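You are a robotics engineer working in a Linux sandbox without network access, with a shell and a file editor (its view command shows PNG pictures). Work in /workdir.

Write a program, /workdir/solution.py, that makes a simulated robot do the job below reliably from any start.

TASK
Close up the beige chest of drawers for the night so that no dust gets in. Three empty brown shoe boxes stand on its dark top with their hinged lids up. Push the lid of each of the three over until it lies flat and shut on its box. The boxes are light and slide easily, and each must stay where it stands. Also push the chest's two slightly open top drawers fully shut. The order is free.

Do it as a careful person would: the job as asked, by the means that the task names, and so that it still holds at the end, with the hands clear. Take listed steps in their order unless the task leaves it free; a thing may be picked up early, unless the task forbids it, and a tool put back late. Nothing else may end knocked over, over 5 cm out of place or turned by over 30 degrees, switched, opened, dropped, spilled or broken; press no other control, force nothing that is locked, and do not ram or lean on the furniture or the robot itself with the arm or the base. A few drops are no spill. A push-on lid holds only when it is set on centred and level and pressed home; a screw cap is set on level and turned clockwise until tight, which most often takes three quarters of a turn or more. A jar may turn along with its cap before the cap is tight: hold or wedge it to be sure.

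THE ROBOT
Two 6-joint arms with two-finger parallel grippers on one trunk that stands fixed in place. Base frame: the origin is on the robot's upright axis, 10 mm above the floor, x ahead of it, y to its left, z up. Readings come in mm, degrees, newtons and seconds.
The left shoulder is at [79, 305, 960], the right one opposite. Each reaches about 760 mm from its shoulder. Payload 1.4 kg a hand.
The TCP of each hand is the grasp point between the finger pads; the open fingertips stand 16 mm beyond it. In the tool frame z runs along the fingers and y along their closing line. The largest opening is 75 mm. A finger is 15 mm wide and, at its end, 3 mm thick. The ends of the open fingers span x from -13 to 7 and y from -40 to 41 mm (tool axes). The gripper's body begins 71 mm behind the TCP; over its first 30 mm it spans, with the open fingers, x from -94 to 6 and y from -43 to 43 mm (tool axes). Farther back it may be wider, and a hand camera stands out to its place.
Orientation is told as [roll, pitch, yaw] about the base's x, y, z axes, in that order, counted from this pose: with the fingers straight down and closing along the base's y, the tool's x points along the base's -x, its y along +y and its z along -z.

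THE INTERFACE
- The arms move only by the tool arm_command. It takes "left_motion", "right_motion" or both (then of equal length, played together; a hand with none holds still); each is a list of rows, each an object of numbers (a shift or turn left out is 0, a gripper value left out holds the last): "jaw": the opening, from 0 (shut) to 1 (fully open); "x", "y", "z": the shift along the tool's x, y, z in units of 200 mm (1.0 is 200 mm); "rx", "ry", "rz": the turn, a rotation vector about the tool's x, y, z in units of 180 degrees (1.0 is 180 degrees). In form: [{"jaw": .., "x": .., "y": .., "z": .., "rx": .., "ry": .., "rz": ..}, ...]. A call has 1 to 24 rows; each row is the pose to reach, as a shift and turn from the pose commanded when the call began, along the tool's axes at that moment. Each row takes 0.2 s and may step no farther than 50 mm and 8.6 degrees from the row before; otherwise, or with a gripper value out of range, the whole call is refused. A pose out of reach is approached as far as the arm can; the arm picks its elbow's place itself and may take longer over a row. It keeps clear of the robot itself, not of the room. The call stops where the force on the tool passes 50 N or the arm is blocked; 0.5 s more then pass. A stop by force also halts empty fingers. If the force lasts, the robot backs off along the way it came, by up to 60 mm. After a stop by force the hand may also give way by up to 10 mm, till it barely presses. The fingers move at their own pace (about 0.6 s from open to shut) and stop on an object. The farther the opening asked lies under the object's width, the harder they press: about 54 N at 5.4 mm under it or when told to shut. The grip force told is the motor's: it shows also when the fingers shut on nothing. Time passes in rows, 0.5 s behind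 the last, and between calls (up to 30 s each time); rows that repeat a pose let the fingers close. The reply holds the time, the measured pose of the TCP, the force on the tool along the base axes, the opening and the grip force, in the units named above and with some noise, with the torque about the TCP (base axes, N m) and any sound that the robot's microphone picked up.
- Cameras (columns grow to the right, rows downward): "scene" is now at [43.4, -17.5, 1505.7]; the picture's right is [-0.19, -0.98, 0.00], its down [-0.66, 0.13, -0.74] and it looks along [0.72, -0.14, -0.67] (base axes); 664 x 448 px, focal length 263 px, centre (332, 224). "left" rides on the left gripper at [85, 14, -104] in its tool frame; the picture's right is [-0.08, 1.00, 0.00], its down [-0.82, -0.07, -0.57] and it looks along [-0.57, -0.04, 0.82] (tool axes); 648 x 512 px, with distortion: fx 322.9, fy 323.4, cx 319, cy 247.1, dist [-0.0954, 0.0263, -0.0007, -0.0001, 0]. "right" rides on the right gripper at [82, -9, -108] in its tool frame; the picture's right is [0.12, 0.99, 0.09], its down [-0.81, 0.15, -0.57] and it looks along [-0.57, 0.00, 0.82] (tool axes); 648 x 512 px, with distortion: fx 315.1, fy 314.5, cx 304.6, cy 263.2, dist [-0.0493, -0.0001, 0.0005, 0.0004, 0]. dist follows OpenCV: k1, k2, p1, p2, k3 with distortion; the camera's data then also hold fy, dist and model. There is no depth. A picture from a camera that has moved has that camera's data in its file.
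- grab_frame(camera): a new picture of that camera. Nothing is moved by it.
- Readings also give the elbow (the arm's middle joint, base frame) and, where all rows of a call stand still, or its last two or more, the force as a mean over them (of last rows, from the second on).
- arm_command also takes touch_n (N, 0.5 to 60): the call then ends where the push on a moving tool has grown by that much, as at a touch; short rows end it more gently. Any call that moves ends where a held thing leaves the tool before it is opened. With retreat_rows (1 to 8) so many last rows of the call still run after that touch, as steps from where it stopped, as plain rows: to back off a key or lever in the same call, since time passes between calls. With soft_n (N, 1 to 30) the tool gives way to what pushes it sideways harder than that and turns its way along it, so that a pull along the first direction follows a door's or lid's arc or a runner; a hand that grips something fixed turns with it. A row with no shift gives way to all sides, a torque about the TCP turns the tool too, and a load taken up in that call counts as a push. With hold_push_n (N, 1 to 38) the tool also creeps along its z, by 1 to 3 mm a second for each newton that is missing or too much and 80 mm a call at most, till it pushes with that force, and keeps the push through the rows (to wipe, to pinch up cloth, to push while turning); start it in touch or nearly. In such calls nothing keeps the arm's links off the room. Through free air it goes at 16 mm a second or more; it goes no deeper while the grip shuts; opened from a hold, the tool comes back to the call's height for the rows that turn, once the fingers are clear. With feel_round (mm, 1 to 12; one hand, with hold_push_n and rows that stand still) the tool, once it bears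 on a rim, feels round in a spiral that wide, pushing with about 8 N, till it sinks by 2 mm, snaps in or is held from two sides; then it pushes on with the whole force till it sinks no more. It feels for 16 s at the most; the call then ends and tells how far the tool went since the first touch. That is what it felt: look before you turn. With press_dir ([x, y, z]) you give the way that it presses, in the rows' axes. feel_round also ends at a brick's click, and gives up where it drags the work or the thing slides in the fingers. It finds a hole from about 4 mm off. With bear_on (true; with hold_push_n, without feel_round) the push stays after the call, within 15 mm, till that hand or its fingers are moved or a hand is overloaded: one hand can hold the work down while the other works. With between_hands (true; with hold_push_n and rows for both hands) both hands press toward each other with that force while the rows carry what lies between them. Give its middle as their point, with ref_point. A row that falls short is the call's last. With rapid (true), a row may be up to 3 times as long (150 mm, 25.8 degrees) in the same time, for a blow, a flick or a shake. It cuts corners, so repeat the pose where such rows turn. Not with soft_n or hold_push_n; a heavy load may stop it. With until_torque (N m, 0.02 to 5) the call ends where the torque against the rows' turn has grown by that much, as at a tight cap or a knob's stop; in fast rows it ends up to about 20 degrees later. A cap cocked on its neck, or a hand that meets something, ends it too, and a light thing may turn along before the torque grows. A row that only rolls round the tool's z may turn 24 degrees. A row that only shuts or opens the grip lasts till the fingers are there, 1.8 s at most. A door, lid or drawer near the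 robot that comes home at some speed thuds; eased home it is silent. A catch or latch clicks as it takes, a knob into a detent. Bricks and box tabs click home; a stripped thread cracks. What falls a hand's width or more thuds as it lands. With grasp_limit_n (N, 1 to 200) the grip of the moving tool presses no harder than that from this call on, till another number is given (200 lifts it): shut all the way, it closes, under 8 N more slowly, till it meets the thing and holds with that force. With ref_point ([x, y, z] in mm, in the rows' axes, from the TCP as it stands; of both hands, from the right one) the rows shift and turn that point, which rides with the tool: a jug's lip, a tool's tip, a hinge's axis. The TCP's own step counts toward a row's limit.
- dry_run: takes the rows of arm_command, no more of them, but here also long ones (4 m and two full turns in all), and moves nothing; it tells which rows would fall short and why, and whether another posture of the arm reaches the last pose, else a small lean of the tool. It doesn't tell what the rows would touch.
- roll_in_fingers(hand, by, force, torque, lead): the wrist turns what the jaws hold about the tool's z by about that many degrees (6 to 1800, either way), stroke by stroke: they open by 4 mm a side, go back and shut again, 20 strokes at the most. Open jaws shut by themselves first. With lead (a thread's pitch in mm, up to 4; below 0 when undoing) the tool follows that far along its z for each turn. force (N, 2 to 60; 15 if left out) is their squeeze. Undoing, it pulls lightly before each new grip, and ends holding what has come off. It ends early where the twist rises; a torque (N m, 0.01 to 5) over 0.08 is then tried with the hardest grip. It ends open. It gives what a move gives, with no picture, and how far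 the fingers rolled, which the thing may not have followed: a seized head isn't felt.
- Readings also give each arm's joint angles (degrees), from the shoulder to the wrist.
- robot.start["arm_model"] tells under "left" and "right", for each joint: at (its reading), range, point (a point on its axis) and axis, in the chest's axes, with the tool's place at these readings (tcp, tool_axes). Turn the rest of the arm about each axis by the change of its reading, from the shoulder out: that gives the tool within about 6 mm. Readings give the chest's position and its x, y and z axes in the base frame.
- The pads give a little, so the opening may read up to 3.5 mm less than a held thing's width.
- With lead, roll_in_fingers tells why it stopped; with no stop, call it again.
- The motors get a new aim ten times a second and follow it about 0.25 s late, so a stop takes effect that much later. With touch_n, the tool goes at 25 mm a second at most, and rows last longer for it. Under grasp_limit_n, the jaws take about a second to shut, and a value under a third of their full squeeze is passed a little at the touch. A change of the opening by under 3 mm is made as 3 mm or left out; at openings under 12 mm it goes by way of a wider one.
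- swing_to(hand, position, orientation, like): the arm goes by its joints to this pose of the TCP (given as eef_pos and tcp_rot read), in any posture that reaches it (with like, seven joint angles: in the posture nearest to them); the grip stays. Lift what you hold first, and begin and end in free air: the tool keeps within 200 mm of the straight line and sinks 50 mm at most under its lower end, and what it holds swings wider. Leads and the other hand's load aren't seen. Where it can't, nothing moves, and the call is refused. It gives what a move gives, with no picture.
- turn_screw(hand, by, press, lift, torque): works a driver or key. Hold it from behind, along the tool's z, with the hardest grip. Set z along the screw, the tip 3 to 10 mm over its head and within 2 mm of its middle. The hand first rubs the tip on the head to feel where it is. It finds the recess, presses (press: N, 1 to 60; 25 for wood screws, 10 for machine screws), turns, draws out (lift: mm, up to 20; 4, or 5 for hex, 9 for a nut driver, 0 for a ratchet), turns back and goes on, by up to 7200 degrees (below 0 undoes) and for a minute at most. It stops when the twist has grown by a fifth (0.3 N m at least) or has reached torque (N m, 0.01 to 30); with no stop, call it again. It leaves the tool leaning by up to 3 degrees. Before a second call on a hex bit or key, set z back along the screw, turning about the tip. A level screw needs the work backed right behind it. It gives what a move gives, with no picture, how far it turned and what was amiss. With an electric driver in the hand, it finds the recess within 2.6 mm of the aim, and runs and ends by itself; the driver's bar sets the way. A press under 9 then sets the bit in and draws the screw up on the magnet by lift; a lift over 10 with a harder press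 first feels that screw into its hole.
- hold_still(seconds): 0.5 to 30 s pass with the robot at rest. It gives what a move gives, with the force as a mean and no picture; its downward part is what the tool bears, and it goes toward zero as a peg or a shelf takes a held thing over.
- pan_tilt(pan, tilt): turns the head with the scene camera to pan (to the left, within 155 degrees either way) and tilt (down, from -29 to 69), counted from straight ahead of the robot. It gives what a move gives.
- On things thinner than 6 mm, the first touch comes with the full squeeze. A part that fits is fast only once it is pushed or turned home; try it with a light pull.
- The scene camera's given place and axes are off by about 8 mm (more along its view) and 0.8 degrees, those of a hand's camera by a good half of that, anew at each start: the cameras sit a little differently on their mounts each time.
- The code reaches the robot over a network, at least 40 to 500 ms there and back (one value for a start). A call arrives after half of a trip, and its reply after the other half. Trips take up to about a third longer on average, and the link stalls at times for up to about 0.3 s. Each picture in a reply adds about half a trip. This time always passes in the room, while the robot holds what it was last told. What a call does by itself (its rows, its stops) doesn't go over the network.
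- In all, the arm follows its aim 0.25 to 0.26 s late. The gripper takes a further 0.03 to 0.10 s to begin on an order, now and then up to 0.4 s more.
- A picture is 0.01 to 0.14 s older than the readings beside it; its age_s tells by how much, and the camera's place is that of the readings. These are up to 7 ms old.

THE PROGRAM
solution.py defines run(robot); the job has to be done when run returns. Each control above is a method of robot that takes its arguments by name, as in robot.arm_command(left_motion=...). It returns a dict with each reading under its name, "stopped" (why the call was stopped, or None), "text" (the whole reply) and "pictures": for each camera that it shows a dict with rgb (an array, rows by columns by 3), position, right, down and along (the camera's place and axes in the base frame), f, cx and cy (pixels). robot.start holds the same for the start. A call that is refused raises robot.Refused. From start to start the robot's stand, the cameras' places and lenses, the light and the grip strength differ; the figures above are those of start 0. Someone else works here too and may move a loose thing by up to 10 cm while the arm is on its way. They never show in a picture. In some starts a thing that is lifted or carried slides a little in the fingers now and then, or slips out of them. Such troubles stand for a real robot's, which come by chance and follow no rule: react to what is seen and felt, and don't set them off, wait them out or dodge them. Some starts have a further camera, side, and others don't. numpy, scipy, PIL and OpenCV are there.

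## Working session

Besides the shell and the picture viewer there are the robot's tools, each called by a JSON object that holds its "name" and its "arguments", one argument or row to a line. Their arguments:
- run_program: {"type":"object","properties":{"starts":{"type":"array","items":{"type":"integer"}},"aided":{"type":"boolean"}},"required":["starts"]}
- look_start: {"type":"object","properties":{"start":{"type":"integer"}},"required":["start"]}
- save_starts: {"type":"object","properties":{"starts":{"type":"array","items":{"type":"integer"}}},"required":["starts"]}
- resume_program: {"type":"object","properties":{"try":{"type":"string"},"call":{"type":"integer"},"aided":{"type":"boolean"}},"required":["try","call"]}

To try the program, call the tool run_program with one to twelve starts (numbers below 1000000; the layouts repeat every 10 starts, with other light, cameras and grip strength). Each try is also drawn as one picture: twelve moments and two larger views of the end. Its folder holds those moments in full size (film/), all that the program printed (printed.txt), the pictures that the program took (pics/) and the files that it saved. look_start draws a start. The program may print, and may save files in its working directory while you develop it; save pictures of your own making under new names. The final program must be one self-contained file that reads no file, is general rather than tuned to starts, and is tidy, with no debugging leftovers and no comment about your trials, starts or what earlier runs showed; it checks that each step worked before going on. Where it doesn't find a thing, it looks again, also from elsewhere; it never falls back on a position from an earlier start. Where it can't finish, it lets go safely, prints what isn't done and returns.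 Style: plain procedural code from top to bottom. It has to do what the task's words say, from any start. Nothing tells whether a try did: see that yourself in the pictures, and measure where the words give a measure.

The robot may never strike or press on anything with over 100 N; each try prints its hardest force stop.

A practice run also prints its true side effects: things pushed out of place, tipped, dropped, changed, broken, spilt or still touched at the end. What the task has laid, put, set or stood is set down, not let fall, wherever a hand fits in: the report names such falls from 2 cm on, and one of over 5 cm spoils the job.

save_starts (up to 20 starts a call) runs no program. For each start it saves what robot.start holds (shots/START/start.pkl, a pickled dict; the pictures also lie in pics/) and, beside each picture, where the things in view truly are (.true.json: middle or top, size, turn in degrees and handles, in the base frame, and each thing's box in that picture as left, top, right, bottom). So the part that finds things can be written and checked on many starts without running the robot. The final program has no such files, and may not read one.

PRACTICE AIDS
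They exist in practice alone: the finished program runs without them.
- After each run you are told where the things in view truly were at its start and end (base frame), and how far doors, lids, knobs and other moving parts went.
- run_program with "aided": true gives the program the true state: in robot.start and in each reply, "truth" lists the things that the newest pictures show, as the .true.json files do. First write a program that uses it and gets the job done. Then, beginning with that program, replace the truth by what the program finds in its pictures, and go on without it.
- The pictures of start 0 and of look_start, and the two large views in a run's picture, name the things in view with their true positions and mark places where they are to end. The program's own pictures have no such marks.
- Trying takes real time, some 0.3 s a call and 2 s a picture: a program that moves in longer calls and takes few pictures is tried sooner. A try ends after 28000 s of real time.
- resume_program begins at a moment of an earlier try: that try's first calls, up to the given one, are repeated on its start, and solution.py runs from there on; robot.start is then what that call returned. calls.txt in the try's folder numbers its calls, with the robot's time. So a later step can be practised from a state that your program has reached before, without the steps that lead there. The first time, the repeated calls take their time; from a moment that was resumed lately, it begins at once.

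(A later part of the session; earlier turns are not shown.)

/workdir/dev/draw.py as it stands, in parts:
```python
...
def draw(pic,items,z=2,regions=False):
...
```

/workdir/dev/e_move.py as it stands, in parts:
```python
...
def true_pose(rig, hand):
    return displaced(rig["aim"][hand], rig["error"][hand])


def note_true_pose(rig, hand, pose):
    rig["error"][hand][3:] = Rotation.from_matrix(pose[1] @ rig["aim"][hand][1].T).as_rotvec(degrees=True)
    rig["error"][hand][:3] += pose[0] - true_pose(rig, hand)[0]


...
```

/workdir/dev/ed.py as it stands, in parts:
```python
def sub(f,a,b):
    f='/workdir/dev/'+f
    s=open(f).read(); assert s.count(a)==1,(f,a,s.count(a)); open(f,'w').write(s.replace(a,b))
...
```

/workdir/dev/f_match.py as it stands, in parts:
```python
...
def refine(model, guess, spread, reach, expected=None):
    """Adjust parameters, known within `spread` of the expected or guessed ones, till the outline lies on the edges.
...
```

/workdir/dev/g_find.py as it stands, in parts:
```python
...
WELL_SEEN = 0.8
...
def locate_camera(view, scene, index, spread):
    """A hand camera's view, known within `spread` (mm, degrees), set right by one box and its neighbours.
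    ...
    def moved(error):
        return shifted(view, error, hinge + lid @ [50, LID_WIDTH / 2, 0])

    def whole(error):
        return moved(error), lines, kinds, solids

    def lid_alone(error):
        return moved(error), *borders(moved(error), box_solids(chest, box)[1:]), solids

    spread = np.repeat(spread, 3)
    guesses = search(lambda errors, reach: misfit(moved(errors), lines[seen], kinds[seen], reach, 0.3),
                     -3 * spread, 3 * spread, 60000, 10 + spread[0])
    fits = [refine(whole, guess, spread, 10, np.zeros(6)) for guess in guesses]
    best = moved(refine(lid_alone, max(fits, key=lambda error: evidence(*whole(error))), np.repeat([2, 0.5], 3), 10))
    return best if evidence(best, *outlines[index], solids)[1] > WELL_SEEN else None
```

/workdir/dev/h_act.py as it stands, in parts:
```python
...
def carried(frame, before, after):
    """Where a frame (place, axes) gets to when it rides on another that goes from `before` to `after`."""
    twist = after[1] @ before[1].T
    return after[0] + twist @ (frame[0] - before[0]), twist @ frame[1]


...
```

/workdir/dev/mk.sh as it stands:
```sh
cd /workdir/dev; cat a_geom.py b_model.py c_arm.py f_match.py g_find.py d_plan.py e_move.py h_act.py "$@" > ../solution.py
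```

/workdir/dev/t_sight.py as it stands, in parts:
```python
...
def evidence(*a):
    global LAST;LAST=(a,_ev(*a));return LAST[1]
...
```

```bash
cd /workdir/dev; cat d_plan.py e_move.py h_act.py
```

```text
# ---------------------------------------------------------------- planning the pushes
#
# A hinge can be stiffer than the light box's hold on the top, so a push from one side would slide the box.
# Instead the lid's edge is taken loosely between the fingers, as in a fork, and pushed over by rolling the
# hand round the hinge. Once the lid is low, a fingertip presses it shut from above.

FORK_RADIUS, FORK_DEPTH, FORK_CLEAR = 125.0, 45.0, -38.0
FORK_LEAD, FORK_END = 6.0, 25.0
FORK_MIDDLE = np.array([-16.0, 0.0, 16.0 - FORK_DEPTH])


def fork_pose(chest, box, depth, slant, lead=0.0, behind=0.0):
    """The hand with its fingers in the lid's plane and `depth` past its near edge.

    The fingers point towards the hinge by `slant`, and the hand is rolled ahead of the lid by `lead`.
    """
    hinge, _, lid, _ = box_frames(chest, box)
    along, outward, _ = (lid @ turn(0, -lead) @ turn(2, -slant)).T
    tool = np.stack([-outward, np.cross(outward, along), along], 1)
    return hinge + lid @ [depth - FORK_DEPTH, FORK_RADIUS, behind - CARD / 2] - tool @ FORK_MIDDLE, tool


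def poses_cost(hand, poses, solids):
    """How cramped the worst of these poses is; infinite if one is not feasible."""
    q = inverse(hand, *map(np.array, zip(*poses)))
    balls = forward(hand, q)[2]
    return np.max(shortfall(joint_room(q), 25, 3) + shortfall(room_to_self(hand, balls), 35, 8)
                  + shortfall(room_to(solids, balls, BEHIND_FINGERS), 25, 3))


def plan_fork(scene, index):
    """The feasible ways to tip a lid over, best first: hand, a pose from which its camera sees the box, slant."""
    chest, box = scene["chest"], scene["boxes"][index]
    others, everything = scene_solids(without_box(scene, index)), scene_solids(scene)
    steps = [(box[ANGLE], FORK_CLEAR, 0), (box[ANGLE], FORK_DEPTH, 0), (FORK_END, FORK_CLEAR, 0)]
    steps += [(angle, FORK_DEPTH, FORK_LEAD) for angle in np.linspace(box[ANGLE], FORK_END, 5)]
    plans = []
    for hand, slant in itertools.product(SIDE, (0, 10, -10, 20, -20)):
        poses = [fork_pose(chest, with_angle(box, angle), depth, slant, lead) for angle, depth, lead in steps]
        cost = poses_cost(hand, poses, others) + abs(slant) / 100
        for view_slant, depth in itertools.product((20, 30, 10, 0), (-85, -65, -50)):
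            viewpoint = fork_pose(chest, box, depth, view_slant)
            poor_view = abs(view_slant - 20) / 25 + (depth + 85) / 200
            plans.append((cost + poses_cost(hand, [viewpoint], everything) + poor_view, hand, viewpoint, slant))
    return [plan[1:] for plan in sorted(plans, key=lambda plan: plan[0]) if np.isfinite(plan[0])]


def press_stations(scene, index, depth):
    """The fingertip's way straight down on a low lid, `depth` from its near end."""
    chest, box = scene["chest"], scene["boxes"][index]
    hinge, axes, _, size = box_frames(chest, box)
    others = [solid for other in without_box(scene, index)["boxes"] for solid in box_solids(chest, other)]
    across, start = 0.76 * LID_WIDTH * size, max(box[ANGLE], 0)
    return [{"tip": hinge + axes @ [depth, across, across * np.tan(np.radians(angle)) + TIP_RADIUS + above],
             "avoid": scene_solids(scene, boxes=False), "near": others + box_solids(chest, with_angle(box, angle))}
            for angle, above in ((start, 45), (start, 1), (start / 2, 1), (0, 1))]


def drawer_stations(scene, index, aside):
    """The fingertip's way to push a drawer shut, above its handle and so far aside from its middle."""
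    chest, out = scene["chest"], scene["drawers"][index]
    origin, axes = chest_frame(chest)
    spot = origin + axes @ [0, drawer_middle(index) + aside, -80] * chest[SCALE]
    body, *avoid = scene_solids(scene, without_drawer=index)
    return [{"tip": spot - axes[:, 0] * (ahead + TIP_RADIUS), "avoid": avoid, "push": axes[:, 0],
             "near": [body] + drawer_solids(chest, index, min(ahead, out))} for ahead in (out + 35, out, out / 2, 0)]


# ---------------------------------------------------------------- moving
#
# `rig` holds the robot and its newest reply ("reading"), and for each hand the pose last commanded ("aim"),
# the fingers' opening ("gap") and how far the hand was seen to lie from its command ("error").

def read_pose(reading, hand):
    axes = Rotation.from_euler("xyz", reading[hand + "_tcp_rot"], degrees=True).as_matrix() @ FINGERS_DOWN
    return np.array(reading[hand + "_eef_pos"], float), axes


def displaced(pose, error):
    """A hand's pose moved by error[:3] (mm) and turned about its wrist by error[3:] (degrees, base axes)."""
    axes = Rotation.from_rotvec(error[3:], degrees=True).as_matrix() @ pose[1]
    return pose[0] + error[:3] + (axes - pose[1]) @ WRIST_TO_TCP, axes


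def true_pose(rig, hand):
    return displaced(rig["aim"][hand], rig["error"][hand])


def note_true_pose(rig, hand, pose):
    rig["error"][hand][3:] = Rotation.from_matrix(pose[1] @ rig["aim"][hand][1].T).as_rotvec(degrees=True)
    rig["error"][hand][:3] += pose[0] - true_pose(rig, hand)[0]


def pose_line(a, b, step):
    """Poses from a (left out) to b, at most `step` mm and a few degrees apart."""
    twist = Rotation.from_matrix(a[1].T @ b[1]).as_rotvec()
    count = int(max(np.linalg.norm(b[0] - a[0]) / step, np.degrees(np.linalg.norm(twist)) / 7)) + 1
    return [(a[0] + (b[0] - a[0]) * t, a[1] @ Rotation.from_rotvec(twist * t).as_matrix())
            for t in np.arange(1, count + 1) / count]


def move(rig, hand, poses, step=40, gap=None):
    """Lead the hand through the poses, `step` mm a row, while its fingers go to `gap`. False if it was stopped."""
    path = [rig["aim"][hand]]
    for pose in poses:
        path += pose_line(path[-1], displaced(pose, -rig["error"][hand]), step)
    if gap is not None:
        rig["gap"][hand] = gap
    for first in range(1, len(path), 24):
        (place, axes), part = rig["aim"][hand], path[first:first + 24]
        steps = [np.r_[(p - place) @ axes / 200, Rotation.from_matrix(axes.T @ r).as_rotvec() / np.pi] for p, r in part]
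        rows = [dict(zip(("x", "y", "z", "rx", "ry", "rz"), row.tolist()), jaw=rig["gap"][hand] / 75) for row in steps]
        rig["reading"] = rig["robot"].arm_command(**{hand + "_motion": rows})
        rig["aim"][hand] = part[-1]
        if rig["reading"]["stopped"]:
            rig["aim"][hand] = read_pose(rig["reading"], hand)
            return False
    return True


def find_way(rig, hand, goal, solids):
    """Poses that lead round the solids to the joint angles `goal`, or None."""
    way = plan_way(hand, inverse(hand, *true_pose(rig, hand)), goal, solids)
    if way is None:
        return None
    tcp, axes, _ = forward(hand, np.vstack([joint_line(a, b, 5.0)[1:] for a, b in zip(way, way[1:])]))
    return list(zip(tcp, axes))


def travel(rig, hand, way):
    """Follow a way through free air. False if the hand did not arrive."""
    return move(rig, hand, way) and np.linalg.norm(read_pose(rig["reading"], hand)[0] - rig["aim"][hand][0]) < 30


def park(rig, solids):
    """Bring both arms to rest at the sides, with shut fingers. False if one did not get there."""
    for hand in SIDE:
        rest = forward(hand, rest_joints(hand))[:2]
        if np.linalg.norm(true_pose(rig, hand)[0] - rest[0]) < 20:
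            continue
        ways = (find_way(rig, hand, rest_joints(hand), solids) for _ in range(2))
        if not any(way and travel(rig, hand, way) for way in ways):
            return False
        move(rig, hand, [rest], gap=0)
        # Rows count from the robot's own last command: one absolute pose makes sure that "aim" is the same.
        place, axes = rig["aim"][hand]
        angles = Rotation.from_matrix(axes @ FINGERS_DOWN).as_euler("xyz", degrees=True)
        try:
            rig["reading"] = rig["robot"].swing_to(hand=hand, position=place.tolist(), orientation=angles.tolist())
        except rig["robot"].Refused:
            rig["aim"][hand] = read_pose(rig["reading"], hand)
    return True


# ---------------------------------------------------------------- looking

HEAD = np.array([-40.0, 0.0, 1530.0])

# Corners, in the tool frame, of what a hand's camera sees of the gripper's body and of one shut finger.
BODY_CORNERS = np.array(list(itertools.product((-94, 6), (-45, 45), (-62, -110))))
FINGER_CORNERS = np.array([[10, -2, 16], [10, 5, 16], [-13, -2, 16], [9, 27, -45], [6, 27, -68], [-70, -2, -68]])


def take_view(rig, camera, covers=()):
    return make_view(rig["robot"].grab_frame(camera=camera)["pictures"][camera], covers)


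def turn_head(rig, pan, tilt):
    if np.abs(np.subtract(rig["reading"]["head pan, tilt"], (pan, tilt))).max() > 2:
        rig["reading"] = rig["robot"].pan_tilt(pan=float(pan), tilt=float(tilt))


def look(rig, scene, find):
    """The scene measured anew, with its boxes found by `find`, trying several head poses. None if none shows it."""
    origin, axes = chest_frame(scene["chest"])
    x, y, z = origin + axes @ [60, 0, 40] - HEAD
    for aside, lower in ((0, 0), (-18, -5), (18, -5), (-9, 6), (9, 6)):
        turn_head(rig, 0.8 * np.degrees(np.arctan2(y, x)) + aside, np.degrees(np.arctan2(-z, np.hypot(x, y))) + lower)
        view, fresh = take_view(rig, "scene"), copy.deepcopy(scene)
        fit_chest(view, fresh)
        find_drawers(levelled(view, fresh["tilt"]), fresh)
        if fit_chest(view, fresh) > WELL_SEEN and find(levelled(view, fresh["tilt"]), fresh):
            return fresh
    return None


def survey(rig):
    """Look round till the chest and its boxes are found. None if they are not."""
    for pan, tilt in (rig["reading"]["head pan, tilt"], (0, 45), (25, 45), (-25, 45), (45, 40), (-45, 40)):
        turn_head(rig, pan, tilt)
        scene = find_chest(take_view(rig, "scene"))
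        scene = scene and look(rig, scene, find_boxes)
        if scene:
            return scene
    return None


def watch_box(rig, scene, index, hand, guesses):
    """A box as the head camera shows it past the working arm, or None if it is not clearly seen."""
    balls = forward(hand, inverse(hand, *true_pose(rig, hand)))[2]
    arm = [(middle, np.eye(3), np.full(3, radius)) for middle, radius in zip(balls, BALL_RADII)]
    view = levelled(take_view(rig, "scene"), scene["tilt"])
    box, share = fit_box(view, scene["chest"], guesses, hiding_solids(without_box(scene, index)) + arm)
    return box if share > WELL_SEEN else None


def carried(frame, before, after):
    """Where a frame (place, axes) gets to when it rides on another that goes from `before` to `after`."""
    twist = after[1] @ before[1].T
    return after[0] + twist @ (frame[0] - before[0]), twist @ frame[1]


def sight_hand(rig, scene, index, hand, spread):
    """Find by the hand's camera how the hand truly stands to a box, and note its error. False if that fails."""
    read, finger = read_pose(rig["reading"], hand), FINGER_CORNERS + [0, rig["gap"][hand] / 2, 0]
    view = take_view(rig, hand, [read[0] + part @ read[1].T for part in (BODY_CORNERS, finger, finger * [1, -1, 1])])
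    camera = view["place"], view["axes"]
    view["place"], view["axes"] = carried(camera, read, true_pose(rig, hand))
    view = locate_camera(view, scene, index, spread)
    if view is None:
        return False
    note_true_pose(rig, hand, carried(read, camera, (view["place"], view["axes"])))
    return True


# ---------------------------------------------------------------- the steps

SIGHTING_GAP, WIDE_GAP, NARROW_GAP, FORK_GAP = 66.0, 37.0, 22.0, 7.0
FORK_STAGES = (100, 78, 58, 40, FORK_END)
MOST_SLIP = 35.0
DRAWER_SHUT, LID_SHUT, LID_LOW = 2.5, 2.0, 32.0
DRAWER_FORCES, LID_FORCES = (32, 38, 44), (7, 10, 13)
ATTEMPTS = 3


def set_out(rig, scene, plans):
    """Travel to the first of the plans (hand, pose, ...) that there is a way to, and return it. None on failure."""
    for plan in plans[:10]:
        hand, pose = plan[:2]
        way = find_way(rig, hand, inverse(hand, *pose), scene_solids(scene))
        if way:
            return plan if travel(rig, hand, way) else None
    return None


def push_home(rig, hand, pose, direction, force):
    """Press on from the pose with this force till the fingertip gets no farther."""
    reached = -np.inf
    for _ in range(8):
        place, axes = displaced(read_pose(rig["reading"], hand), rig["error"][hand])
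        advance = min((place + axes @ TIP - pose[0] - pose[1] @ TIP) @ direction, 45)
        if advance < reached + 1:
            return
        reached = advance
        if not move(rig, hand, [pressing(hand, (pose[0] + advance * direction, pose[1]), force * direction)], 7):
            return


def push(rig, scene, choices, direction, force):
    """Push something home with the shut fingertips, along the best of the choices (penalty, stations)."""
    plans = []
    for hand, (penalty, stations) in itertools.product(SIDE, choices):
        cost, poses = plan_stroke(hand, stations)
        if poses:
            plans.append((hand, poses[0], poses, cost + penalty))
    plan = set_out(rig, scene, sorted(plans, key=lambda plan: plan[-1]))
    if plan is None:
        return
    hand, _, poses, _ = plan
    if move(rig, hand, [pressing(hand, pose, force / 4 * direction) for pose in poses[1:]], 8):
        push_home(rig, hand, poses[-1], direction, force)
    move(rig, hand, poses[::-1], 20)


def shut_drawer(rig, scene, index, attempt):
    choices = [(abs(aside) / 400, drawer_stations(scene, index, aside)) for aside in (0, -110, 110, -180, 180)]
    push(rig, scene, choices, chest_frame(scene["chest"])[1][:, 0], DRAWER_FORCES[attempt])


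def press_lid(rig, scene, index, attempt):
    choices = [((BOX_LENGTH / 2 - depth) / 80, press_stations(scene, index, depth)) for depth in (135, 100, 65)]
    push(rig, scene, choices, -UP, LID_FORCES[attempt])


def enter_fork(rig, scene, index, hand, viewpoint, slant):
    """Bring the fingers on both sides of a lid. False, with the hand still clear, if the box is not seen in place."""
    chest, box = scene["chest"], scene["boxes"][index]
    for pose, spread in ((viewpoint, (18, 3.5)), (fork_pose(chest, box, FORK_CLEAR, slant), (5, 1))):
        if not (move(rig, hand, [pose] * 3, 12, SIGHTING_GAP) and sight_hand(rig, scene, index, hand, spread)):
            return False
    seen = watch_box(rig, scene, index, hand, [box])
    if seen is not None and np.linalg.norm(seen[:2] - box[:2]) > 12:
        return False
    move(rig, hand, [fork_pose(chest, box, FORK_DEPTH / 2, slant)], 7, WIDE_GAP)
    move(rig, hand, [fork_pose(chest, box, FORK_DEPTH, slant)], 7, NARROW_GAP)
    return True


def roll_lid(rig, scene, index, hand, slant):
    """Push the lid between the fingers over in stages, and keep its box in the scene up to date.

    After each stage the lid shows where the fingers truly are. Any sliding of the box is taken back
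    by rolling the hand more or less far ahead.
    """
    chest, start, lead = scene["chest"], scene["boxes"][index], FORK_LEAD
    home, axes, _, _ = box_frames(chest, start)
    move(rig, hand, [fork_pose(chest, start, FORK_DEPTH, slant, ahead) for ahead in (0, 0, 0, 0, lead)], gap=FORK_GAP)
    for angle in [angle for angle in FORK_STAGES if angle < start[ANGLE] - 5]:
        if not move(rig, hand, [fork_pose(chest, with_angle(start, angle), FORK_DEPTH, slant, lead)], 7):
            return
        expected = with_angle(scene["boxes"][index], angle)
        guesses = [expected + np.r_[slip * axes[:2, 1], np.zeros(5)] for slip in (0, -12, 12)]
        seen = watch_box(rig, scene, index, hand, guesses)
        scene["boxes"][index] = expected if seen is None else seen
        if seen is None:
            continue
        (hinge, _, lid, _), (place, tool) = box_frames(chest, seen), true_pose(rig, hand)
        middle = place + tool @ FORK_MIDDLE
        slip, aside = (hinge - home) @ axes[:, 1], (hinge - middle) @ lid[:, 2] - CARD / 2
        if max(abs(slip), abs(aside)) > MOST_SLIP:
            return
        steepness = np.sin(np.radians(angle))
        tool = Rotation.from_rotvec((seen[YAW] - start[YAW]) * steepness / 2 * lid[:, 1], degrees=True).as_matrix() @ tool
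        note_true_pose(rig, hand, (middle + aside * lid[:, 2] - tool @ FORK_MIDDLE, tool))
        slip_angle = np.degrees(slip * steepness / FORK_RADIUS)
        lead = np.clip(lead + np.median([0, seen[ANGLE] - angle, slip_angle]), 0, 2 * FORK_LEAD)


def tip_lid(rig, scene, index, attempt):
    """Take a raised lid's edge between the fingers, push it over till it is low and draw the fingers off."""
    plan = set_out(rig, scene, plan_fork(scene, index)[3 * attempt:])
    if plan is None or not enter_fork(rig, scene, index, *plan):
        return
    hand, _, slant = plan
    roll_lid(rig, scene, index, hand, slant)
    for depth in (FORK_DEPTH, FORK_CLEAR):
        move(rig, hand, [fork_pose(scene["chest"], scene["boxes"][index], depth, slant, behind=2)] * 2, 12, WIDE_GAP)


def steps_left(scene):
    """What is still open, as (name, step, index), in the order of work."""
    steps = [(f"top drawer {index + 1} from the left", shut_drawer, index)
             for index, out in enumerate(scene["drawers"]) if out > DRAWER_SHUT]
    return steps + [(f"the lid of box {index + 1} from the left", tip_lid if box[ANGLE] > LID_LOW else press_lid, index)
                    for index, box in enumerate(scene["boxes"]) if box[ANGLE] > LID_SHUT]


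def run(robot):
    rig = {"robot": robot, "reading": robot.start, "aim": {hand: read_pose(robot.start, hand) for hand in SIDE},
           "gap": dict.fromkeys(SIDE, 0.0), "error": {hand: np.zeros(6) for hand in SIDE}}
    scene = park(rig, []) and survey(rig)
    if not scene:
        print("Not done: the drawers and lids are untouched, as I could not get a clear view of them.")
        return
    tried = []
    while due := [step for step in steps_left(scene) if tried.count(step) < ATTEMPTS]:
        _, step, index = due[0]
        step(rig, scene, index, tried.count(due[0]))
        tried.append(due[0])
        fresh = park(rig, scene_solids(scene)) and look(rig, scene, find_boxes_again)
        if not fresh:
            print("Stopped: I could not get a clear view to check the last step.")
            break
        scene = fresh
    for name, _, _ in steps_left(scene):
        print(f"Not done: {name} was not seen to be shut.")
```

```bash
cd /workdir/dev; cat t_sight.py t_way.py z_log.py truthw.py brief.py lib.py draw.py ed.py; ls ../runs
```

```text
from lib import *
load('a_geom','b_model','c_arm','f_match','g_find','d_plan','e_move','h_act','draw')
ims=[]
A=list(logs('01[2-9]_*','sight|watch|look'))+list(logs('02*','sight|watch|look'));E=[]
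for k,e in enumerate(A):
    if e['tag']!='sight': continue
    if not isinstance(e['args'][0],dict):
        sc=[x['args'][0] if x['tag']=='watch' else x['args'] for x in A[k:] if x['tag']!='sight'][0];e['args']=(sc,e['job'][1],*e['args'][2:])
    E.append(e)
os.chdir(D+'/..')
pick=[int(a) for a in sys.argv[1:]] or range(len(E))
_ev=evidence
def evidence(*a):
    global LAST;LAST=(a,_ev(*a));return LAST[1]
for k in pick:
    e=E[k];chest,box,hand,spread=e['args'];read=read_pose(e['reading'],hand);finger=FINGER_CORNERS+[0,33,0];view=make_view(e['pic'],[read[0]+p@read[1].T for p in(BODY_CORNERS,finger,finger*[1,-1,1])]);spread=(18,3.5) if spread[0]>10 else (5,1)
    camera,read=(view['place'],view['axes']),read_pose(e['reading'],hand)
    rig={'error':rig['error'] if spread[0]<10 and len(pick)>9 else copy.deepcopy(e['error']) if k not in(28,30) else {hand:np.zeros(6)},'aim':e['aim']}
    view['place'],view['axes']=carried(camera,read,true_pose(rig,hand))
    r=locate_camera(view,chest,box,spread);v=LAST[0][0]
    note_true_pose(rig,hand,carried(read,camera,(v['place'],v['axes'])))
    print(k,e["name"][:-6],e['job'][1],hand[0],spread[0],LAST[1][0],round(LAST[1][1],2),rig['error'][hand].round(1))
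    im=draw(e['pic'],[LAST[0]],z=1,regions=True)[::-1,::-1].copy();cv2.putText(im,str(k),(5,500),0,1,(0,255,0),2);ims.append(im)
cv2.imwrite('v/a.png',mont(ims,3,648,512))
from lib import *
load('a_geom','b_model','c_arm','f_match','g_find','d_plan','e_move','h_act','truthw','draw','data')
def test(name,hand,pose,w):
    S=scene_solids(w);q=inverse(hand,*pose);o=[]
    for a,b in((rest_joints(hand),q),(q,rest_joints(hand))):
        t=time.time();way=plan_way(hand,a,b,S)
        o.append('NONE' if way is None else f"{len(way)}/{sum(np.abs(y-x).max() for x,y in zip(way,way[1:])):.0f}/{time.time()-t:.1f}")
    return name+hand[0]+' '+' '.join(o)
def best(choices):
    P=[(c+p,h,poses[0]) for h,(p,st) in itertools.product(SIDE,choices) for c,poses in [plan_stroke(h,st)] if poses]
    return min(P,key=lambda x:x[0])[1:]
for e in shots(range(int(sys.argv[1]),int(sys.argv[2]))):
    w=true_world(e['truth']);FLOOR=w['floor'];o=[]
    for i in range(2):
        o.append(test('D',*best([(abs(a)/400,drawer_stations(w,i,a)) for a in(0,-110,110,-180,180)]),w));w['drawers'][i]=0
    for i in range(3):
        hand,vp,slant=plan_fork(w,i)[0];o.append(test('V',hand,vp,w))
        w['boxes'][i][3]=25;o.append(test('E',hand,fork_pose(w['chest'],w['boxes'][i],FORK_CLEAR,slant),w))
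        o.append(test('P',*best([((150-d)/80,press_stations(w,i,d)) for d in(135,100,65)]),w));w['boxes'][i][3]=0
    print(e['name'],' | '.join(o))

# ======== development logging (never part of the final file)
import pickle
np.set_printoptions(precision=1,suppress=True,linewidth=200)
LOG=[];TT={};ST={'tag':'first'};OUT=[]
def say(*a): OUT.append(' '.join(str(x) for x in a))
def upd(r):
    t=r.get('truth') or [];t=t['things'] if isinstance(t,dict) else t
    for x in t: TT[x['name']]=x
def tw():
    try: return true_world(list(TT.values()))
    except Exception: return None
def tstate():
    w=tw()
    if w is None or 'job' not in ST: return ''
    k,i=ST['job'];w0=ST.setdefault('w0',w)
    if k=='shut_drawer': return f"out {w['drawers'][i]:.1f}"
    h0,A,_,_=box_frames(w0['chest'],w0['boxes'][i]);h=box_frames(w0['chest'],w['boxes'][i])[0]
    return f"near {((h-h0)@A)[:2]} yaw {w['boxes'][i][2]-w0['boxes'][i][2]:.1f} lid {w['boxes'][i][3]:.1f}"
class Spy:
    def __init__(s,r): s.r=r;s.start=r.start;s.Refused=r.Refused;upd(r.start)
    def __getattr__(s,n):
        def f(**k):
            r=getattr(s.r,n)(**k);upd(r);rig=ST.get('rig')
            if n=='grab_frame':
                LOG.append({'tag':ST['tag'],'job':ST.get('job'),'cam':k['camera'],'pic':r['pictures'][k['camera']],'truth':list(TT.values()),'reading':{a:v for a,v in rig['reading'].items() if a not in('pictures','truth')},'aim':dict(rig['aim']),'error':copy.deepcopy(rig['error']),'args':copy.deepcopy(ST.get('args'))})
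            elif r.get('stopped') or r.get('heard'): say('   !',n,r.get('stopped'),r.get('heard'))
            return r
        return f
def wrap(name,pre=None,post=None):
    f=globals()[name]
    def g(*a,**k):
        if pre: pre(*a,**k)
        r=f(*a,**k)
        if post: post(r,*a,**k)
        return r
    globals()[name]=g
wrap('evidence',None,lambda r,*a:ST.update(ev=np.array(r)*[1,100]))
wrap('park',lambda rig,s:ST.update(rig=rig,quiet=True),lambda r,*a:(ST.update(quiet=False),r or say('PARK FAILED')))
for _n in('shut_drawer','press_lid','tip_lid'): wrap(_n,lambda rig,sc,i,at,n=_n:(ST.update(job=(n,i),sc=copy.deepcopy(sc)),say(n,i,at,'t',round(rig['reading']['clock']),tstate())),lambda r,rig,sc,i,at,n=_n:say('=',n,i,ST.get('hand'),tstate()))
def _mv(r,rig,h,poses,*a,**k):
    if ST.get('quiet'): return
    ST['hand']=h;rd=rig['reading']
    say('   mv',tstate(),'gap',rd[h+'_finger_gap'],'F',np.array(rd[h+'_contact_force']),'lag',read_pose(rd,h)[0]-rig['aim'][h][0],inverse(h,*read_pose(rd,h))-inverse(h,*rig['aim'][h]))
wrap('move',None,_mv)
def _lk(r,rig,sc,find):
    w=tw()
    say(' look',None if r is None else (r['drawers'],np.array(r['boxes'])[:,3]),'true',w and (w['drawers'],np.array(w['boxes'])[:,3]))
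wrap('look',lambda rig,sc,find:ST.update(tag='aimed' if find is find_boxes else 'look',args=sc),_lk)
def _wb(r,rig,sc,i,h,g):
    if r is None: return say('  watch None',ST['ev'],'| true',tstate())
    b=ST['sc']['boxes'][i];h0,A,_,_=box_frames(sc['chest'],b);hg,_,lid,_=box_frames(sc['chest'],r);p,t=true_pose(rig,h)
    say('  watch',((hg-h0)@A)[:2],np.array([r[2]-b[2],r[3]]),ST['ev'],'aside',round((hg-p-t@FORK_MIDDLE)@lid[:,2]-CARD/2,1),'| true',tstate())
wrap('watch_box',lambda rig,*a:ST.update(tag='watch',args=a),_wb)
wrap('sight_hand',lambda rig,*a:ST.update(tag='sight',args=a,p0=true_pose(rig,a[2])),lambda r,rig,c,b,h,s:say('  sight',r,ST['ev'],'err',rig['error'][h],'moved',true_pose(rig,h)[0]-ST['p0'][0]))
_run=run
def run(robot):
    try: _run(Spy(robot))
    finally:
        pickle.dump(LOG,open('log.pkl','wb'));open('trace.txt','w').write('\n'.join(OUT)+'\n')
        w=tw()
        if w and 'w0' in ST: print('END',w['drawers'],np.array(w['boxes'])[:,3],'moved',np.linalg.norm((np.array(w['boxes'])-ST['w0']['boxes'])[:,:2],axis=1),'yaw',(np.array(w['boxes'])-ST['w0']['boxes'])[:,2])
def true_world(T):
    """world; w['floor'] must be put in FLOOR for exact heights"""
    d=[[t for t in T if n+' column first' in t['name']][0] for n in ('first','second')]
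    h1,h2=[np.array(x['handles'][0]) for x in d]
    u=-unit(np.array(d[0]['axis']))
    for _ in range(2):
        v=unit(h1-h2+np.array(d[0]['centre'])-d[1]['centre']+2*u*(d[0]['now']-d[1]['now']));u=np.array([v[1],-v[0],0])
    s=d[0]['shut_open'][1]/420
    o=(h1+h2)/2+u*((d[0]['now']+d[1]['now'])/2+HANDLE_OUT*s)
    L=[[t for t in T if n in t['name']][0] for n in ('five','six','seven')]
    top=np.mean([L[0]['pivot'][2]-110*s,L[2]['pivot'][2]-126*s])
    w={'chest':np.array([o[0],o[1],np.degrees(np.arctan2(u[1],u[0])),s]),'floor':top-1000*s,'drawers':np.array([x['now'] for x in d]),'boxes':[]}
    for l,sg,H in zip(L,(1,1,-1),(110-HINGE_RISE,110-HINGE_RISE,126-HINGE_RISE)):
        a=unit(np.array(l['axis']))*sg
        c=np.array(l['pivot'])+np.cross(UP,a)*sg*BOX_WIDTH/2*s
        w['boxes'].append(np.array([c[0],c[1],np.degrees(np.arctan2(a[1],a[0])),l['now'],H,1.0,sg]))
    return w
import sys,re,glob
for d in sorted(sum((glob.glob('/workdir/runs/'+p) for p in sys.argv[1:]),[])):
    print('##',d.split('/')[-1]);job=''
    for l in open(d+'/trace.txt'):
        l=re.sub(r' +',' ',l.rstrip()).replace('[ ','[').replace(' ]',']')
        if re.match('tip_lid|press_lid|shut_dr',l):
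            job=l.split()[0]
            if job=='tip_lid' or l.split()[2]!='0': print(l)
        elif l.startswith('= press') or 'FAIL' in l or l.startswith(' look None') or (l.startswith(' !') and 'None thud' not in l) or l.startswith('= tip'): print(l)
        elif l.startswith('= shut') and '0.0' not in l: print(l)
        elif job=='tip_lid':
            if l.startswith(' sight'): print(l[:l.index('moved')])
            elif l.startswith(' watch'):
                m=re.search(r'(aside \S+|None .*\]) \| true near (.*)',l)
                if not m[2].startswith('[0. 0.] yaw 0.0') or 'None' in l: print('  w',m[1],m[2])
            elif l.startswith(' mv'):
                g=float(re.search(r'gap (\S+)',l)[1])
                if g<12 and 12<pg<30 or (g>12 and pg>g-3 and '[0. 0.]' not in l and not 30<pg<40>g>30): print('  m',l[9:l.index(' F ')])
                pg=g
        if 'pg' not in dir(): pg=0
import pickle,glob,sys,os,time
D=os.path.dirname(os.path.abspath(__file__))
def load(*names):
    g=sys._getframe(1).f_globals
    for n in names: exec(compile(open(f'{D}/{n}.py').read(),f'{D}/{n}.py','exec'),g)
def logs(pat,tag):
    import re
    for f in sorted(glob.glob(f'{D}/../runs/{pat}/log.pkl')):
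        for e in pickle.load(open(f,'rb')):
            if 'pic' in e and re.search(tag,e['tag']):
                e['name']=f.split('/')[-2]+' '+e['tag']; yield e
sys.path.insert(0,D+'/..')
from mont import mont
COL=[(0,255,0),(255,0,255),(0,255,255),(255,200,0),(255,0,0),(0,0,255),(255,255,255),(0,255,255),(255,0,0)]
def draw(pic,items,z=2,regions=False):
    im=cv2.resize(pic['rgb'][:,:,::-1],None,fx=z,fy=z,interpolation=cv2.INTER_CUBIC)
    for view,lines,kinds,solids in items:
        for l,k in zip(lines,kinds):
            if k>=BEIGE and not regions: continue
            n=int(np.clip(np.linalg.norm(np.diff(project(view,l),axis=0))/3,2,200))
            P=l[0]+(l[1]-l[0])*np.linspace(0,1,n)[:,None]
            for u in project(view,P)[in_sight(view,P,solids)]:
                cv2.circle(im,tuple((((u+.5)*z-.5)*16).astype(int)),12,COL[k],-1,cv2.LINE_AA,4)
    return im
def scene_model(view,w,chest=True):
    parts=[box_lines(w['chest'],b) for b in w['boxes']]
    if chest: parts.append(chest_lines(w['chest'],w['drawers'],w['drawers']>28))
    return view,np.vstack([p[0] for p in parts]),np.hstack([p[1] for p in parts]),hiding_solids(w)
np.set_printoptions(precision=2,suppress=True,linewidth=190)
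def sub(f,a,b):
    f='/workdir/dev/'+f
    s=open(f).read(); assert s.count(a)==1,(f,a,s.count(a)); open(f,'w').write(s.replace(a,b))
def between(f,a,b,new):
    f='/workdir/dev/'+f
    s=open(f).read(); i=s.index(a); j=s.index(b,i) if b else len(s); open(f,'w').write(s[:i]+new+s[j:])
004_start8
005_start8
006_start8
007_start2
007_start8
008_start2
009_start2
010_start0
010_start11
010_start13
010_start15
010_start4
010_start6
010_start7
010_start9
011_start11
011_start6
012_start0
012_start11
012_start2
012_start3
013_start0
013_start3
013_start4
013_start7
013_start8
013_start9
```

```bash
cd /workdir/dev; python - <<'E'
from ed import *
sub('g_find.py','''    best = moved(refine(lid_alone, max(fits, key=lambda error: evidence(*whole(error))), np.repeat([2, 0.5], 3), 10))
    return best if evidence(best, *outlines[index], solids)[1] > WELL_SEEN else None
''','''    best = max(fits, key=lambda error: evidence(*whole(error)))
    if evidence(moved(best), *outlines[index], solids)[1] <= WELL_SEEN:
        return None
    return moved(refine(lid_alone, best, np.repeat([2, 0.5], 3), 10))
''')
sub('t_sight.py',"r=locate_camera(view,chest,box,spread);v=LAST[0][0]\n","r=locate_camera(view,chest,box,spread);v=LAST[0][0]\n    note_true_pose(rig,hand,carried(read,camera,(v['place'],v['axes'])));e0=rig['error'][hand].copy();p0=true_pose(rig,hand);v=r or v\n")
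sub('t_sight.py',"rig['error'][hand].round(1))","e0.round(1),(rig['error'][hand]-e0).round(1),((true_pose(rig,hand)[0]-p0[0])@p0[1]).round(1))")
sub('t_sight.py',"draw(e['pic'],[LAST[0]]","draw(e['pic'],[(v,*LAST[0][1:])]")
E
cd /workdir; time python dev/t_sight.py
```

```text
0 012_start0 0 l 18 170 0.94 [-11.3  -7.2   6.6   1.2  -0.7  -1.8] [ 2.2  2.3 -1.   0.6 -0.1 -0.7] [0.8 2.2 1.5]
1 012_start0 0 l 5 86 0.95 [-12.6  -7.6  15.6   1.2  -0.5  -1.5] [ 2.9  3.2 -1.7  0.5 -0.2 -0.6] [1.4 2.5 2. ]
2 012_start0 1 r 18 275 0.93 [  8.7 -11.3   0.8  -2.    3.1  -1.7] [ 0.6  2.6  2.2  0.1  0.2 -0.2] [-1.8  2.3 -0.6]
3 012_start0 1 r 5 201 0.97 [ 6.5 -9.7  4.  -0.6  3.6 -2. ] [ 3.9  1.5  1.9  0.2  0.2 -0.1] [-1.2  1.4  3.7]
4 012_start0 2 r 18 229 0.99 [11.2 -9.6 -1.5 -1.2  3.1 -1.9] [-0.5 -0.2 -0.4 -0.3  0.1 -0. ] [ 0.9 -0.7 -0.4]
5 012_start0 2 r 5 118 0.97 [ 9.1 -9.   6.6 -1.   4.3 -2.2] [-0.1 -0.3 -3.3  0.1 -0.1  0.1] [2.9 0.1 0.1]
6 012_start11 0 l 18 208 0.97 [-7.5  6.5  9.9 -4.6 -0.9  2.4] [-1.8 -0.5  0.2  0.6  0.1  0.1] [ 0.6  0.8 -1.8]
7 012_start11 0 l 5 77 0.99 [-14.3   3.3  15.8  -4.3  -1.2   0.7] [ 1.3 -0.7  0.1  0.1  0.3  0.1] [ 0.9 -0.4  1.1]
8 012_start11 1 l 18 196 0.96 [-14.2   0.4  10.2  -4.5  -0.7   1.6] [ 2.8 -5.4 -0.   0.  -0.2  0.5] [-2.  -3.3  3.4]
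9 012_start11 1 l 5 80 0.99 [-12.5  -4.2  11.8  -5.3  -0.1   1. ] [-0.3 -1.2  2.2  0.4  0.3  0.2] [-1.2 -0.4 -0.4]
10 012_start11 2 l 18 231 0.97 [-7.9 -9.7  8.9 -4.9 -0.9  2.5] [ 0.6  2.1 -0.8 -0.5  0.1 -0.3] [0.8 0.5 0.5]
11 012_start11 2 l 5 117 1.0 [-16.3  -5.3  21.7  -6.6   1.    0. ] [ 0.7  0.1 -2.   0.1 -0.1 -0. ] [1.9 0.3 0.4]
12 012_start2 0 l 18 194 0.94 [ 5.  14.7 -7.7 -0.3  1.6 -0.2] [ 0.5  0.3  2.1  0.5  0.4 -0.1] [-1.3  1.2 -0.5]
13 012_start2 0 l 5 122 0.94 [ 7.5 16.4 -3.1  0.3  2.1  0.4] [-0.9 -0.4 -0.5  0.5  0.1  0.1] [ 0.7  0.1 -1. ]
14 012_start2 1 l 18 239 0.99 [11.4  9.1 -8.7  4.8  1.9 -0.7] [-0.6  1.6 -0.4  0.4  0.1 -0.3] [ 0.5  1.5 -0.1]
15 012_start2 1 l 5 81 0.98 [12.2  8.   6.6  4.4  2.8  0.5] [-0.6  0.2 -4.3  0.2 -0.2 -0.2] [ 3.4  0.  -1. ]
16 012_start2 2 l 18 212 0.91 [11.7  9.  -8.   4.9  1.6 -0.8] [ 0.3  1.1 -1.3 -1.   0.1 -0.1] [ 1.2 -0.7  0.6]
17 012_start2 2 l 5 124 0.98 [  5.   12.2 -12.3   3.1   0.8  -0.3] [ 1.7 -4.   2.6 -0.1  0.3  0.4] [-1.  -2.7  2.1]
18 013_start0 0 l 18 169 0.94 [-8.5 -5.9  6.3  1.1 -0.6 -1.6] [ 2.2  2.3 -1.2  0.6 -0.1 -0.7] [0.8 2.3 1.6]
19 013_start0 0 l 5 75 0.98 [-11.8  -8.3  16.1   1.4  -0.8  -1.7] [ 2.3  3.7 -2.1  0.3 -0.1 -0.7] [1.9 2.6 1.2]
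20 013_start0 1 r 18 263 0.92 [  9.2 -12.   -3.4  -2.    3.4  -1.3] [ 0.5  2.6  2.1  0.2  0.1 -0.2] [-1.9  2.3 -0.5]
21 013_start0 1 r 5 205 0.97 [ 6.  -8.9  2.8 -1.   4.  -1.6] [ 3.8  1.4  1.4  0.2  0.1 -0.1] [-1.   1.3  3.7]
22 013_start0 2 r 18 197 0.99 [14.4 -8.5 -1.8 -1.6  3.4 -1.5] [-0.4  1.3 -1.6 -0.4 -0.2 -0.3] [1.1 0.1 0.3]
23 013_start0 2 r 5 115 0.95 [  5.3 -10.5   1.1  -1.2   3.8  -1.5] [ 0.9  0.2 -0.6  0.   0.2 -0. ] [1.2 0.2 0.8]
24 013_start3 0 l 18 204 1.0 [-5.6  8.8  7.1 -0.1 -0.2  0.7] [-0.2 -0.3 -1.1  0.8 -0.1 -0. ] [0.6 0.8 0.2]
25 013_start3 0 l 5 88 1.0 [-5.7  7.7  5.4 -0.  -0.2  0.8] [0.3 0.  1.1 0.9 0.1 0. ] [-0.5  1.   0.1]
26 013_start3 1 l 18 210 0.99 [-3.   6.9  3.   0.7 -0.2  0.8] [-0.1  1.1  0.   0.4  0.1 -0.1] [ 0.2  1.5 -0.1]
27 013_start3 1 l 5 120 0.94 [-6.5  5.4  6.6 -0.2 -0.6  0.4] [ 1.4 -3.7 -1.6  0.5 -0.1  0.2] [ 0.6 -2.1  2. ]
28 013_start3 1 l 18 207 0.95 [-2.2  1.7  1.6  0.3 -0.3  1.3] [1.2 0.3 1.7 0.2 0.2 0.5] [-1.4  1.8  0.2]
29 013_start3 1 l 5 129 0.98 [-5.3  6.5  3.6  0.4  0.3  0.3] [ 0.5 -0.8 -2.   0.6 -0.  -0.2] [ 1.7 -0.5  1.1]
30 013_start3 1 l 18 190 0.96 [-6.1  5.3  3.9  0.3 -0.3  0.7] [ 1.1  0.7 -0.6  0.5  0.1 -0.3] [0.4 1.  1.2]
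31 013_start3 1 l 5 85 0.98 [ 3.3  4.5  6.6 -1.2 -0.2  0.7] [-7.4  1.4  3.6  0.9  0.7 -0.1] [-2.7  1.1 -7.3]
32 013_start3 2 l 18 195 0.97 [-5.5  0.5  3.8  0.  -0.4  1.6] [ 0.6  5.2 -1.4 -0.5  0.1 -1.1] [1.3 1.9 0.3]
33 013_start3 2 l 5 124 1.0 [-15.9  10.2  -8.3  -1.5  -1.    1. ] [ 4.  -1.5  4.8 -0.3  0.4 -0.2] [-2.8 -2.   4.6]
34 013_start4 0 l 18 190 0.97 [ 3.1 -3.2  8.  -1.5 -1.5 -0.5] [-3.5  0.4  1.   0.6  0.3 -0.1] [ 1.3  0.8 -3.9]
35 013_start4 0 l 5 89 0.98 [-2.6 -3.2 14.3 -0.6 -1.9 -1.1] [-1.6 -0.7  1.1  0.6  0.3  0. ] [-0.1 -0.3 -1.8]
36 013_start4 1 l 18 225 1.0 [ 1.9 -7.4  4.9 -1.3 -1.  -0.2] [-0.3  0.5 -0.4  0.5  0.  -0.1] [ 0.5  1.1 -0.1]
37 013_start4 1 l 5 109 0.97 [ -5.7 -11.9   9.5  -1.6  -1.1  -1.1] [ 0.5 -0.3 -0.7  0.4  0.2 -0.2] [ 1.  -0.4  0.5]
38 013_start4 2 l 18 237 0.96 [ 1.8 -9.6  6.6 -1.4 -0.7 -0.9] [ 0.4 -0.2 -1.  -0.6  0.2  0. ] [ 1.  -1.1  0.7]
39 013_start4 2 l 5 122 0.99 [-4.5 -5.9 15.3 -2.8 -1.3 -1.1] [-3.   1.1 -0.4  0.1  0.2 -0. ] [ 0.5  0.5 -3.4]
40 013_start7 0 r 18 272 0.99 [ 13.9 -11.3  -3.    0.8   0.3   0. ] [ 1.   1.6  1.9  0.5  0.1 -0.1] [-1.7  2.3  0.1]
41 013_start7 0 r 5 119 1.0 [11.5 -9.7  3.1  0.3  0.6  0.8] [ 1.7  2.4 -0.1  0.5  0.1 -0.3] [0.4 2.  1.6]
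42 013_start7 1 r 18 261 0.98 [ 17.1 -18.2  -5.4   5.    1.7  -0.8] [-0.   5.5  1.4 -0.5 -0.1 -0.6] [-1.1  3.3 -0. ]
43 013_start7 1 r 5 117 0.98 [  9.9 -15.7   6.1   3.6   1.8   0.6] [ 2.5  4.6 -0.8 -0.5 -0.4 -0.4] [-0.4  2.7  3.2]
44 013_start7 2 r 18 206 0.97 [16.2 -6.4 -8.8  4.   0.3 -3.2] [ 0.4 -3.4  0.6  0.2  0.1  0.4] [-0.9 -1.9  0.2]
45 013_start7 2 r 5 73 1.0 [  1.1 -12.3  -2.9   4.1   0.4   0.3] [ 2.7 -5.5  2.6  0.   0.3  0.5] [-1.9 -3.4  3.2]
46 013_start8 0 l 18 192 0.98 [-4.7  9.  -8.1 -0.2 -4.5 -1.4] [-3.3  1.1  1.2  0.6  0.4 -0.2] [ 1.   1.3 -3.9]
47 013_start8 0 l 5 153 0.97 [-12.3   3.1  -0.3  -0.4  -4.6   0.3] [ 1.8 -5.7  0.6  0.2  0.4  1.9] [ 0.6 -0.1  1.5]
48 013_start8 1 l 18 217 0.98 [-6.6  0.2 -6.7 -2.2 -3.1 -1.1] [ 1.1 -1.5  2.1  0.4  0.3  0.2] [-1.6 -0.1  0.1]
49 013_start8 1 l 5 108 0.96 [ -6.5  -2.4 -10.6  -1.4  -2.9  -0.7] [-1.3  0.7  0.5  0.7  0.2 -0.2] [ 0.4  0.6 -1.6]
50 013_start8 2 r 18 181 0.99 [ 17.5  10.6 -19.2  -3.6   3.9  -0.4] [-0.6  0.7 -0.9 -0.7 -0.3 -0.1] [ 0.3 -0.8 -0.1]
51 013_start8 2 r 5 99 0.98 [  6.6  17.5 -22.9  -1.8   2.3  -1.2] [ 3.8 -4.9  4.5 -1.2  0.4  0.4] [-2.5 -4.9  3.7]
52 013_start9 0 l 18 212 0.98 [ 2.7  5.8 -4.1 -2.2 -3.   0.5] [-2.1  1.4  0.7  0.7  0.2 -0.2] [ 0.5  1.9 -2.4]
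53 013_start9 0 l 5 137 0.99 [-2.9  3.7  0.  -2.8 -2.5  0.9] [ 1.6  3.6  0.2  0.6  0.2 -0.6] [0.2 2.4 1.6]
54 013_start9 1 r 18 209 0.89 [ 19.8  -3.3 -20.5  -1.7   2.6   0.4] [-0.4  0.7 -0.3  0.8  0.2 -0.1] [ 0.9  1.7 -0.3]
55 013_start9 1 l 18 211 0.98 [ 1.5  2.2 -5.6 -3.4 -1.4  0.2] [ 0.3 -0.2 -0.7  0.8 -0.   0. ] [0.4 1.2 0.5]
56 013_start9 1 l 5 82 0.99 [-1.1  4.4  2.3 -4.4 -1.   0.6] [-2.8  0.1  4.1  1.   0.4  0.1] [-3.3  1.3 -2.4]
57 013_start9 2 r 18 171 0.99 [ 22.9  -0.9 -16.3  -1.    3.3  -0.2] [-1.7 -0.  -2.7 -0.4 -0.5  0.2] [ 1.9  0.  -0.2]
58 013_start9 2 r 5 72 0.94 [ 12.8   7.6 -26.4   1.    1.6   0.3] [ 3.3 -8.6  2.  -2.4  0.1  0.6] [-0.3 -7.4  2.7]
real	1m34.486s
user	1m34.224s
sys	0m0.338s
```

```bash
cd /workdir; sed -n '/^def locate_camera/,/^# ------/p' solution.py; python dev/brief.py 013_start9 013_start8
```

```text
def locate_camera(view, chest, box, spread):
    """A hand camera's view, known within `spread` (mm, degrees), set right by a box. None if that is not there."""
    solids = box_solids(chest, box)
    lines, kinds = box_lines(chest, box)
    seen = in_sight(view, lines.mean(1), solids)
    if np.count_nonzero(seen) < 4:
        return None

    def model(error):
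        return shifted(view, error), *borders(shifted(view, error), solids), solids

    spread = np.repeat(spread, 3)
    guesses = search(lambda errors, reach: misfit(shifted(view, errors), lines[seen], kinds[seen], reach),
                     -3 * spread, 3 * spread, 30000, 10 + spread[0])
    views = [shifted(view, refine(model, guess, spread, 10, np.zeros(6))) for guess in guesses]
    best = max(views, key=lambda tried: evidence(tried, lines, kinds, solids))
    return best if evidence(best, lines, kinds, solids)[1] > WELL_SEEN else None


# ---------------------------------------------------------------- planning the pushes
## 013_start8
tip_lid 0 0 t 115 near [0. 0.] yaw 0.0 lid 86.0
 sight True [187. 97.3] err [-3.9 9.1 -8.6 -0.1 -4.4 -1.4] 
 sight True [131. 96.5] err [-13. 11.7 -5.8 0. -5. -0.9] 
  m [0.1 -6.8] yaw 1.1 lid 85.9 gap 6.0
  w aside 7.7 [3.1 -4.3] yaw 0.6 lid 78.8
  w aside 2.7 [3.1 -1.9] yaw 0.0 lid 57.4
  w aside 2.3 [0. 2.8] yaw -1.1 lid 41.0
  w aside 2.6 [0. 2.8] yaw -1.1 lid 26.0
= tip_lid 0 left near [0. 2.8] yaw -1.1 lid 26.0
= press_lid 0 left near [0. 2.8] yaw -1.1 lid -0.0
tip_lid 1 0 t 188 near [0. 0.] yaw 0.0 lid 96.0
 sight True [190. 93.8] err [-6.1 -1.4 -5.2 -2.1 -2.8 -0.8] 
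 sight True [119. 97.2] err [-7.9 -1.7 -10. -0.7 -2.6 -0.8] 
  m [-0.1 2.4] yaw -0.6 lid 95.5 gap 7.4
  w aside 4.9 [-2.2 -10.6] yaw -1.1 lid 75.4
  w aside 0.8 [-6.7 -1.7] yaw -2.9 lid 56.7
  w aside 2.4 [-7.8 -0.9] yaw -2.9 lid 39.8
  w aside 4.8 [-7.8 -0.9] yaw -2.9 lid 26.4
= tip_lid 1 left near [-7.8 -0.9] yaw -2.9 lid 26.4
= press_lid 1 left near [-7.8 -0.9] yaw -2.9 lid -0.0
tip_lid 2 0 t 274 near [0. 0.] yaw 0.0 lid 100.1
 sight True [110. 89.7] err [2. 10.8 -17.6 -3.7 4.5 -0.6] 
 sight True [91. 99.5] err [11.6 13.4 -15.4 -3.1 3.1 -0.9] 
  m [-1. 2.4] yaw 0.6 lid 98.5 gap 7.7
  w aside -4.4 [-2. 4.8] yaw 1.1 lid 77.2
  w aside -1.9 [-2. 4.8] yaw 1.1 lid 57.8
  w aside 3.3 [-2.9 -12.] yaw 0.0 lid 37.3
  w aside 2.3 [-2.9 -12.] yaw 0.0 lid 23.1
= tip_lid 2 right near [-2.9 -12.] yaw 0.0 lid 22.9
= press_lid 2 right near [-2.9 -12.] yaw 0.0 lid -0.0
## 013_start9
tip_lid 0 0 t 84 near [0. 0.] yaw 0.0 lid 89.9
 sight True [214. 97.] err [3.2 6.7 -4.7 -2.2 -2.9 0.3] 
 sight True [139. 96.2] err [-4.3 8. -6.2 -2.3 -3. 0.2] 
  m [-0. -1.] yaw 0.0 lid 89.9 gap 7.9
  w aside 5.4 [-1. 2.4] yaw -0.6 lid 80.7
  w aside 1.0 [-1. 2.4] yaw -0.6 lid 58.5
  w aside 2.6 [-1. 2.4] yaw -0.6 lid 41.2
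  w aside 1.0 [-1. 2.4] yaw -0.6 lid 25.4
= tip_lid 0 left near [-1. 2.4] yaw -0.6 lid 25.4
= press_lid 0 left near [-1. 2.4] yaw -0.6 lid -0.0
tip_lid 1 0 t 165 near [0. 0.] yaw 0.0 lid 101.8
 sight False [18. 74.7] err [0. 0. 0. 0. 0. 0.] 
= tip_lid 1 right near [0. 0.] yaw 0.0 lid 101.8
tip_lid 1 1 t 190 near [0. 0.] yaw 0.0 lid 101.8
 sight True [178. 92.8] err [0.9 1.3 -3.1 -3.2 -1. 0.4] 
 sight True [77. 95.7] err [-4.7 5. 4.3 -3.4 -0.8 0.7] 
  m [0. 0.] yaw 0.0 lid 101.8 gap 6.6
  w aside 1.9 [-0.9 4.9] yaw -1.1 lid 80.5
  w aside -1.6 [-1.9 5.9] yaw -1.1 lid 58.4
  w aside -2.6 [-1.9 5.9] yaw -1.1 lid 39.3
  w aside 0.2 [-1.9 5.9] yaw -1.1 lid 25.1
= tip_lid 1 left near [-1.9 5.9] yaw -1.1 lid 25.1
= press_lid 1 left near [-1.9 5.9] yaw -1.1 lid -0.0
tip_lid 2 0 t 281 near [0. 0.] yaw 0.0 lid 93.0
 sight True [157. 93.1] err [20.8 -1.1 -19.3 -1.3 2.8 -0.] 
 sight True [79. 97.8] err [17.7 -0.3 -20.3 -1.7 2.1 0.9] 
  w None [34. 73.7] [0. 0.] yaw 0.0 lid 93.0
  m [0.1 -2.4] yaw -0.6 lid 94.2 gap 7.3
  w aside 10.3 [0.4 -18.6] yaw 0.6 lid 74.2
  w aside -0.7 [0.4 -16.2] yaw 1.1 lid 50.6
  w aside -0.8 [0.4 -16.2] yaw 1.1 lid 34.7
  w aside 3.2 [0.4 -16.2] yaw 1.1 lid 23.1
= tip_lid 2 right near [0.4 -16.2] yaw 1.1 lid 23.1
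= press_lid 2 right near [0.4 -16.2] yaw 1.1 lid -0.0
```

```bash
cd /workdir; python dev/t_sight.py 47 51 58 45 31 43 | cut -c1-150
```

```text
47 013_start8 0 l 5 153 0.97 [-12.3   3.2  -0.3  -0.4  -4.6   0.3] [ 1.8 -5.7  0.6  0.2  0.4  1.9] [ 0.6 -0.1  1.5]
51 013_start8 2 r 5 88 1.0 [ 13.7  14.4 -10.   -3.    3.4  -1. ] [-0.2 -0.4 -2.6 -0.1 -0.1  0. ] [ 2.4  0.1 -0.2]
58 013_start9 2 r 5 69 0.95 [ 26.8   1.9 -21.8  -1.4   1.4   0.7] [-7.3 -1.6  3.5 -0.1  0.8  0.2] [-2.4 -0.6 -7.2]
45 013_start7 2 r 5 73 1.0 [  1.2 -12.3  -2.9   4.1   0.4   0.3] [ 2.6 -5.5  2.4  0.   0.3  0.5] [-1.8 -3.4  3.1]
31 013_start3 1 l 5 86 0.98 [ 3.3  4.6  6.7 -1.2 -0.2  0.7] [-7.5  1.3  3.5  0.9  0.7 -0.1] [-2.6  1.1 -7.4]
43 013_start7 1 r 5 91 1.0 [ 6.7 -9.5 -0.6  3.8  0.9 -0.1] [ 4.5 -1.8  3.8 -0.6  0.3  0.3] [-2.9 -1.8  3.8]
```

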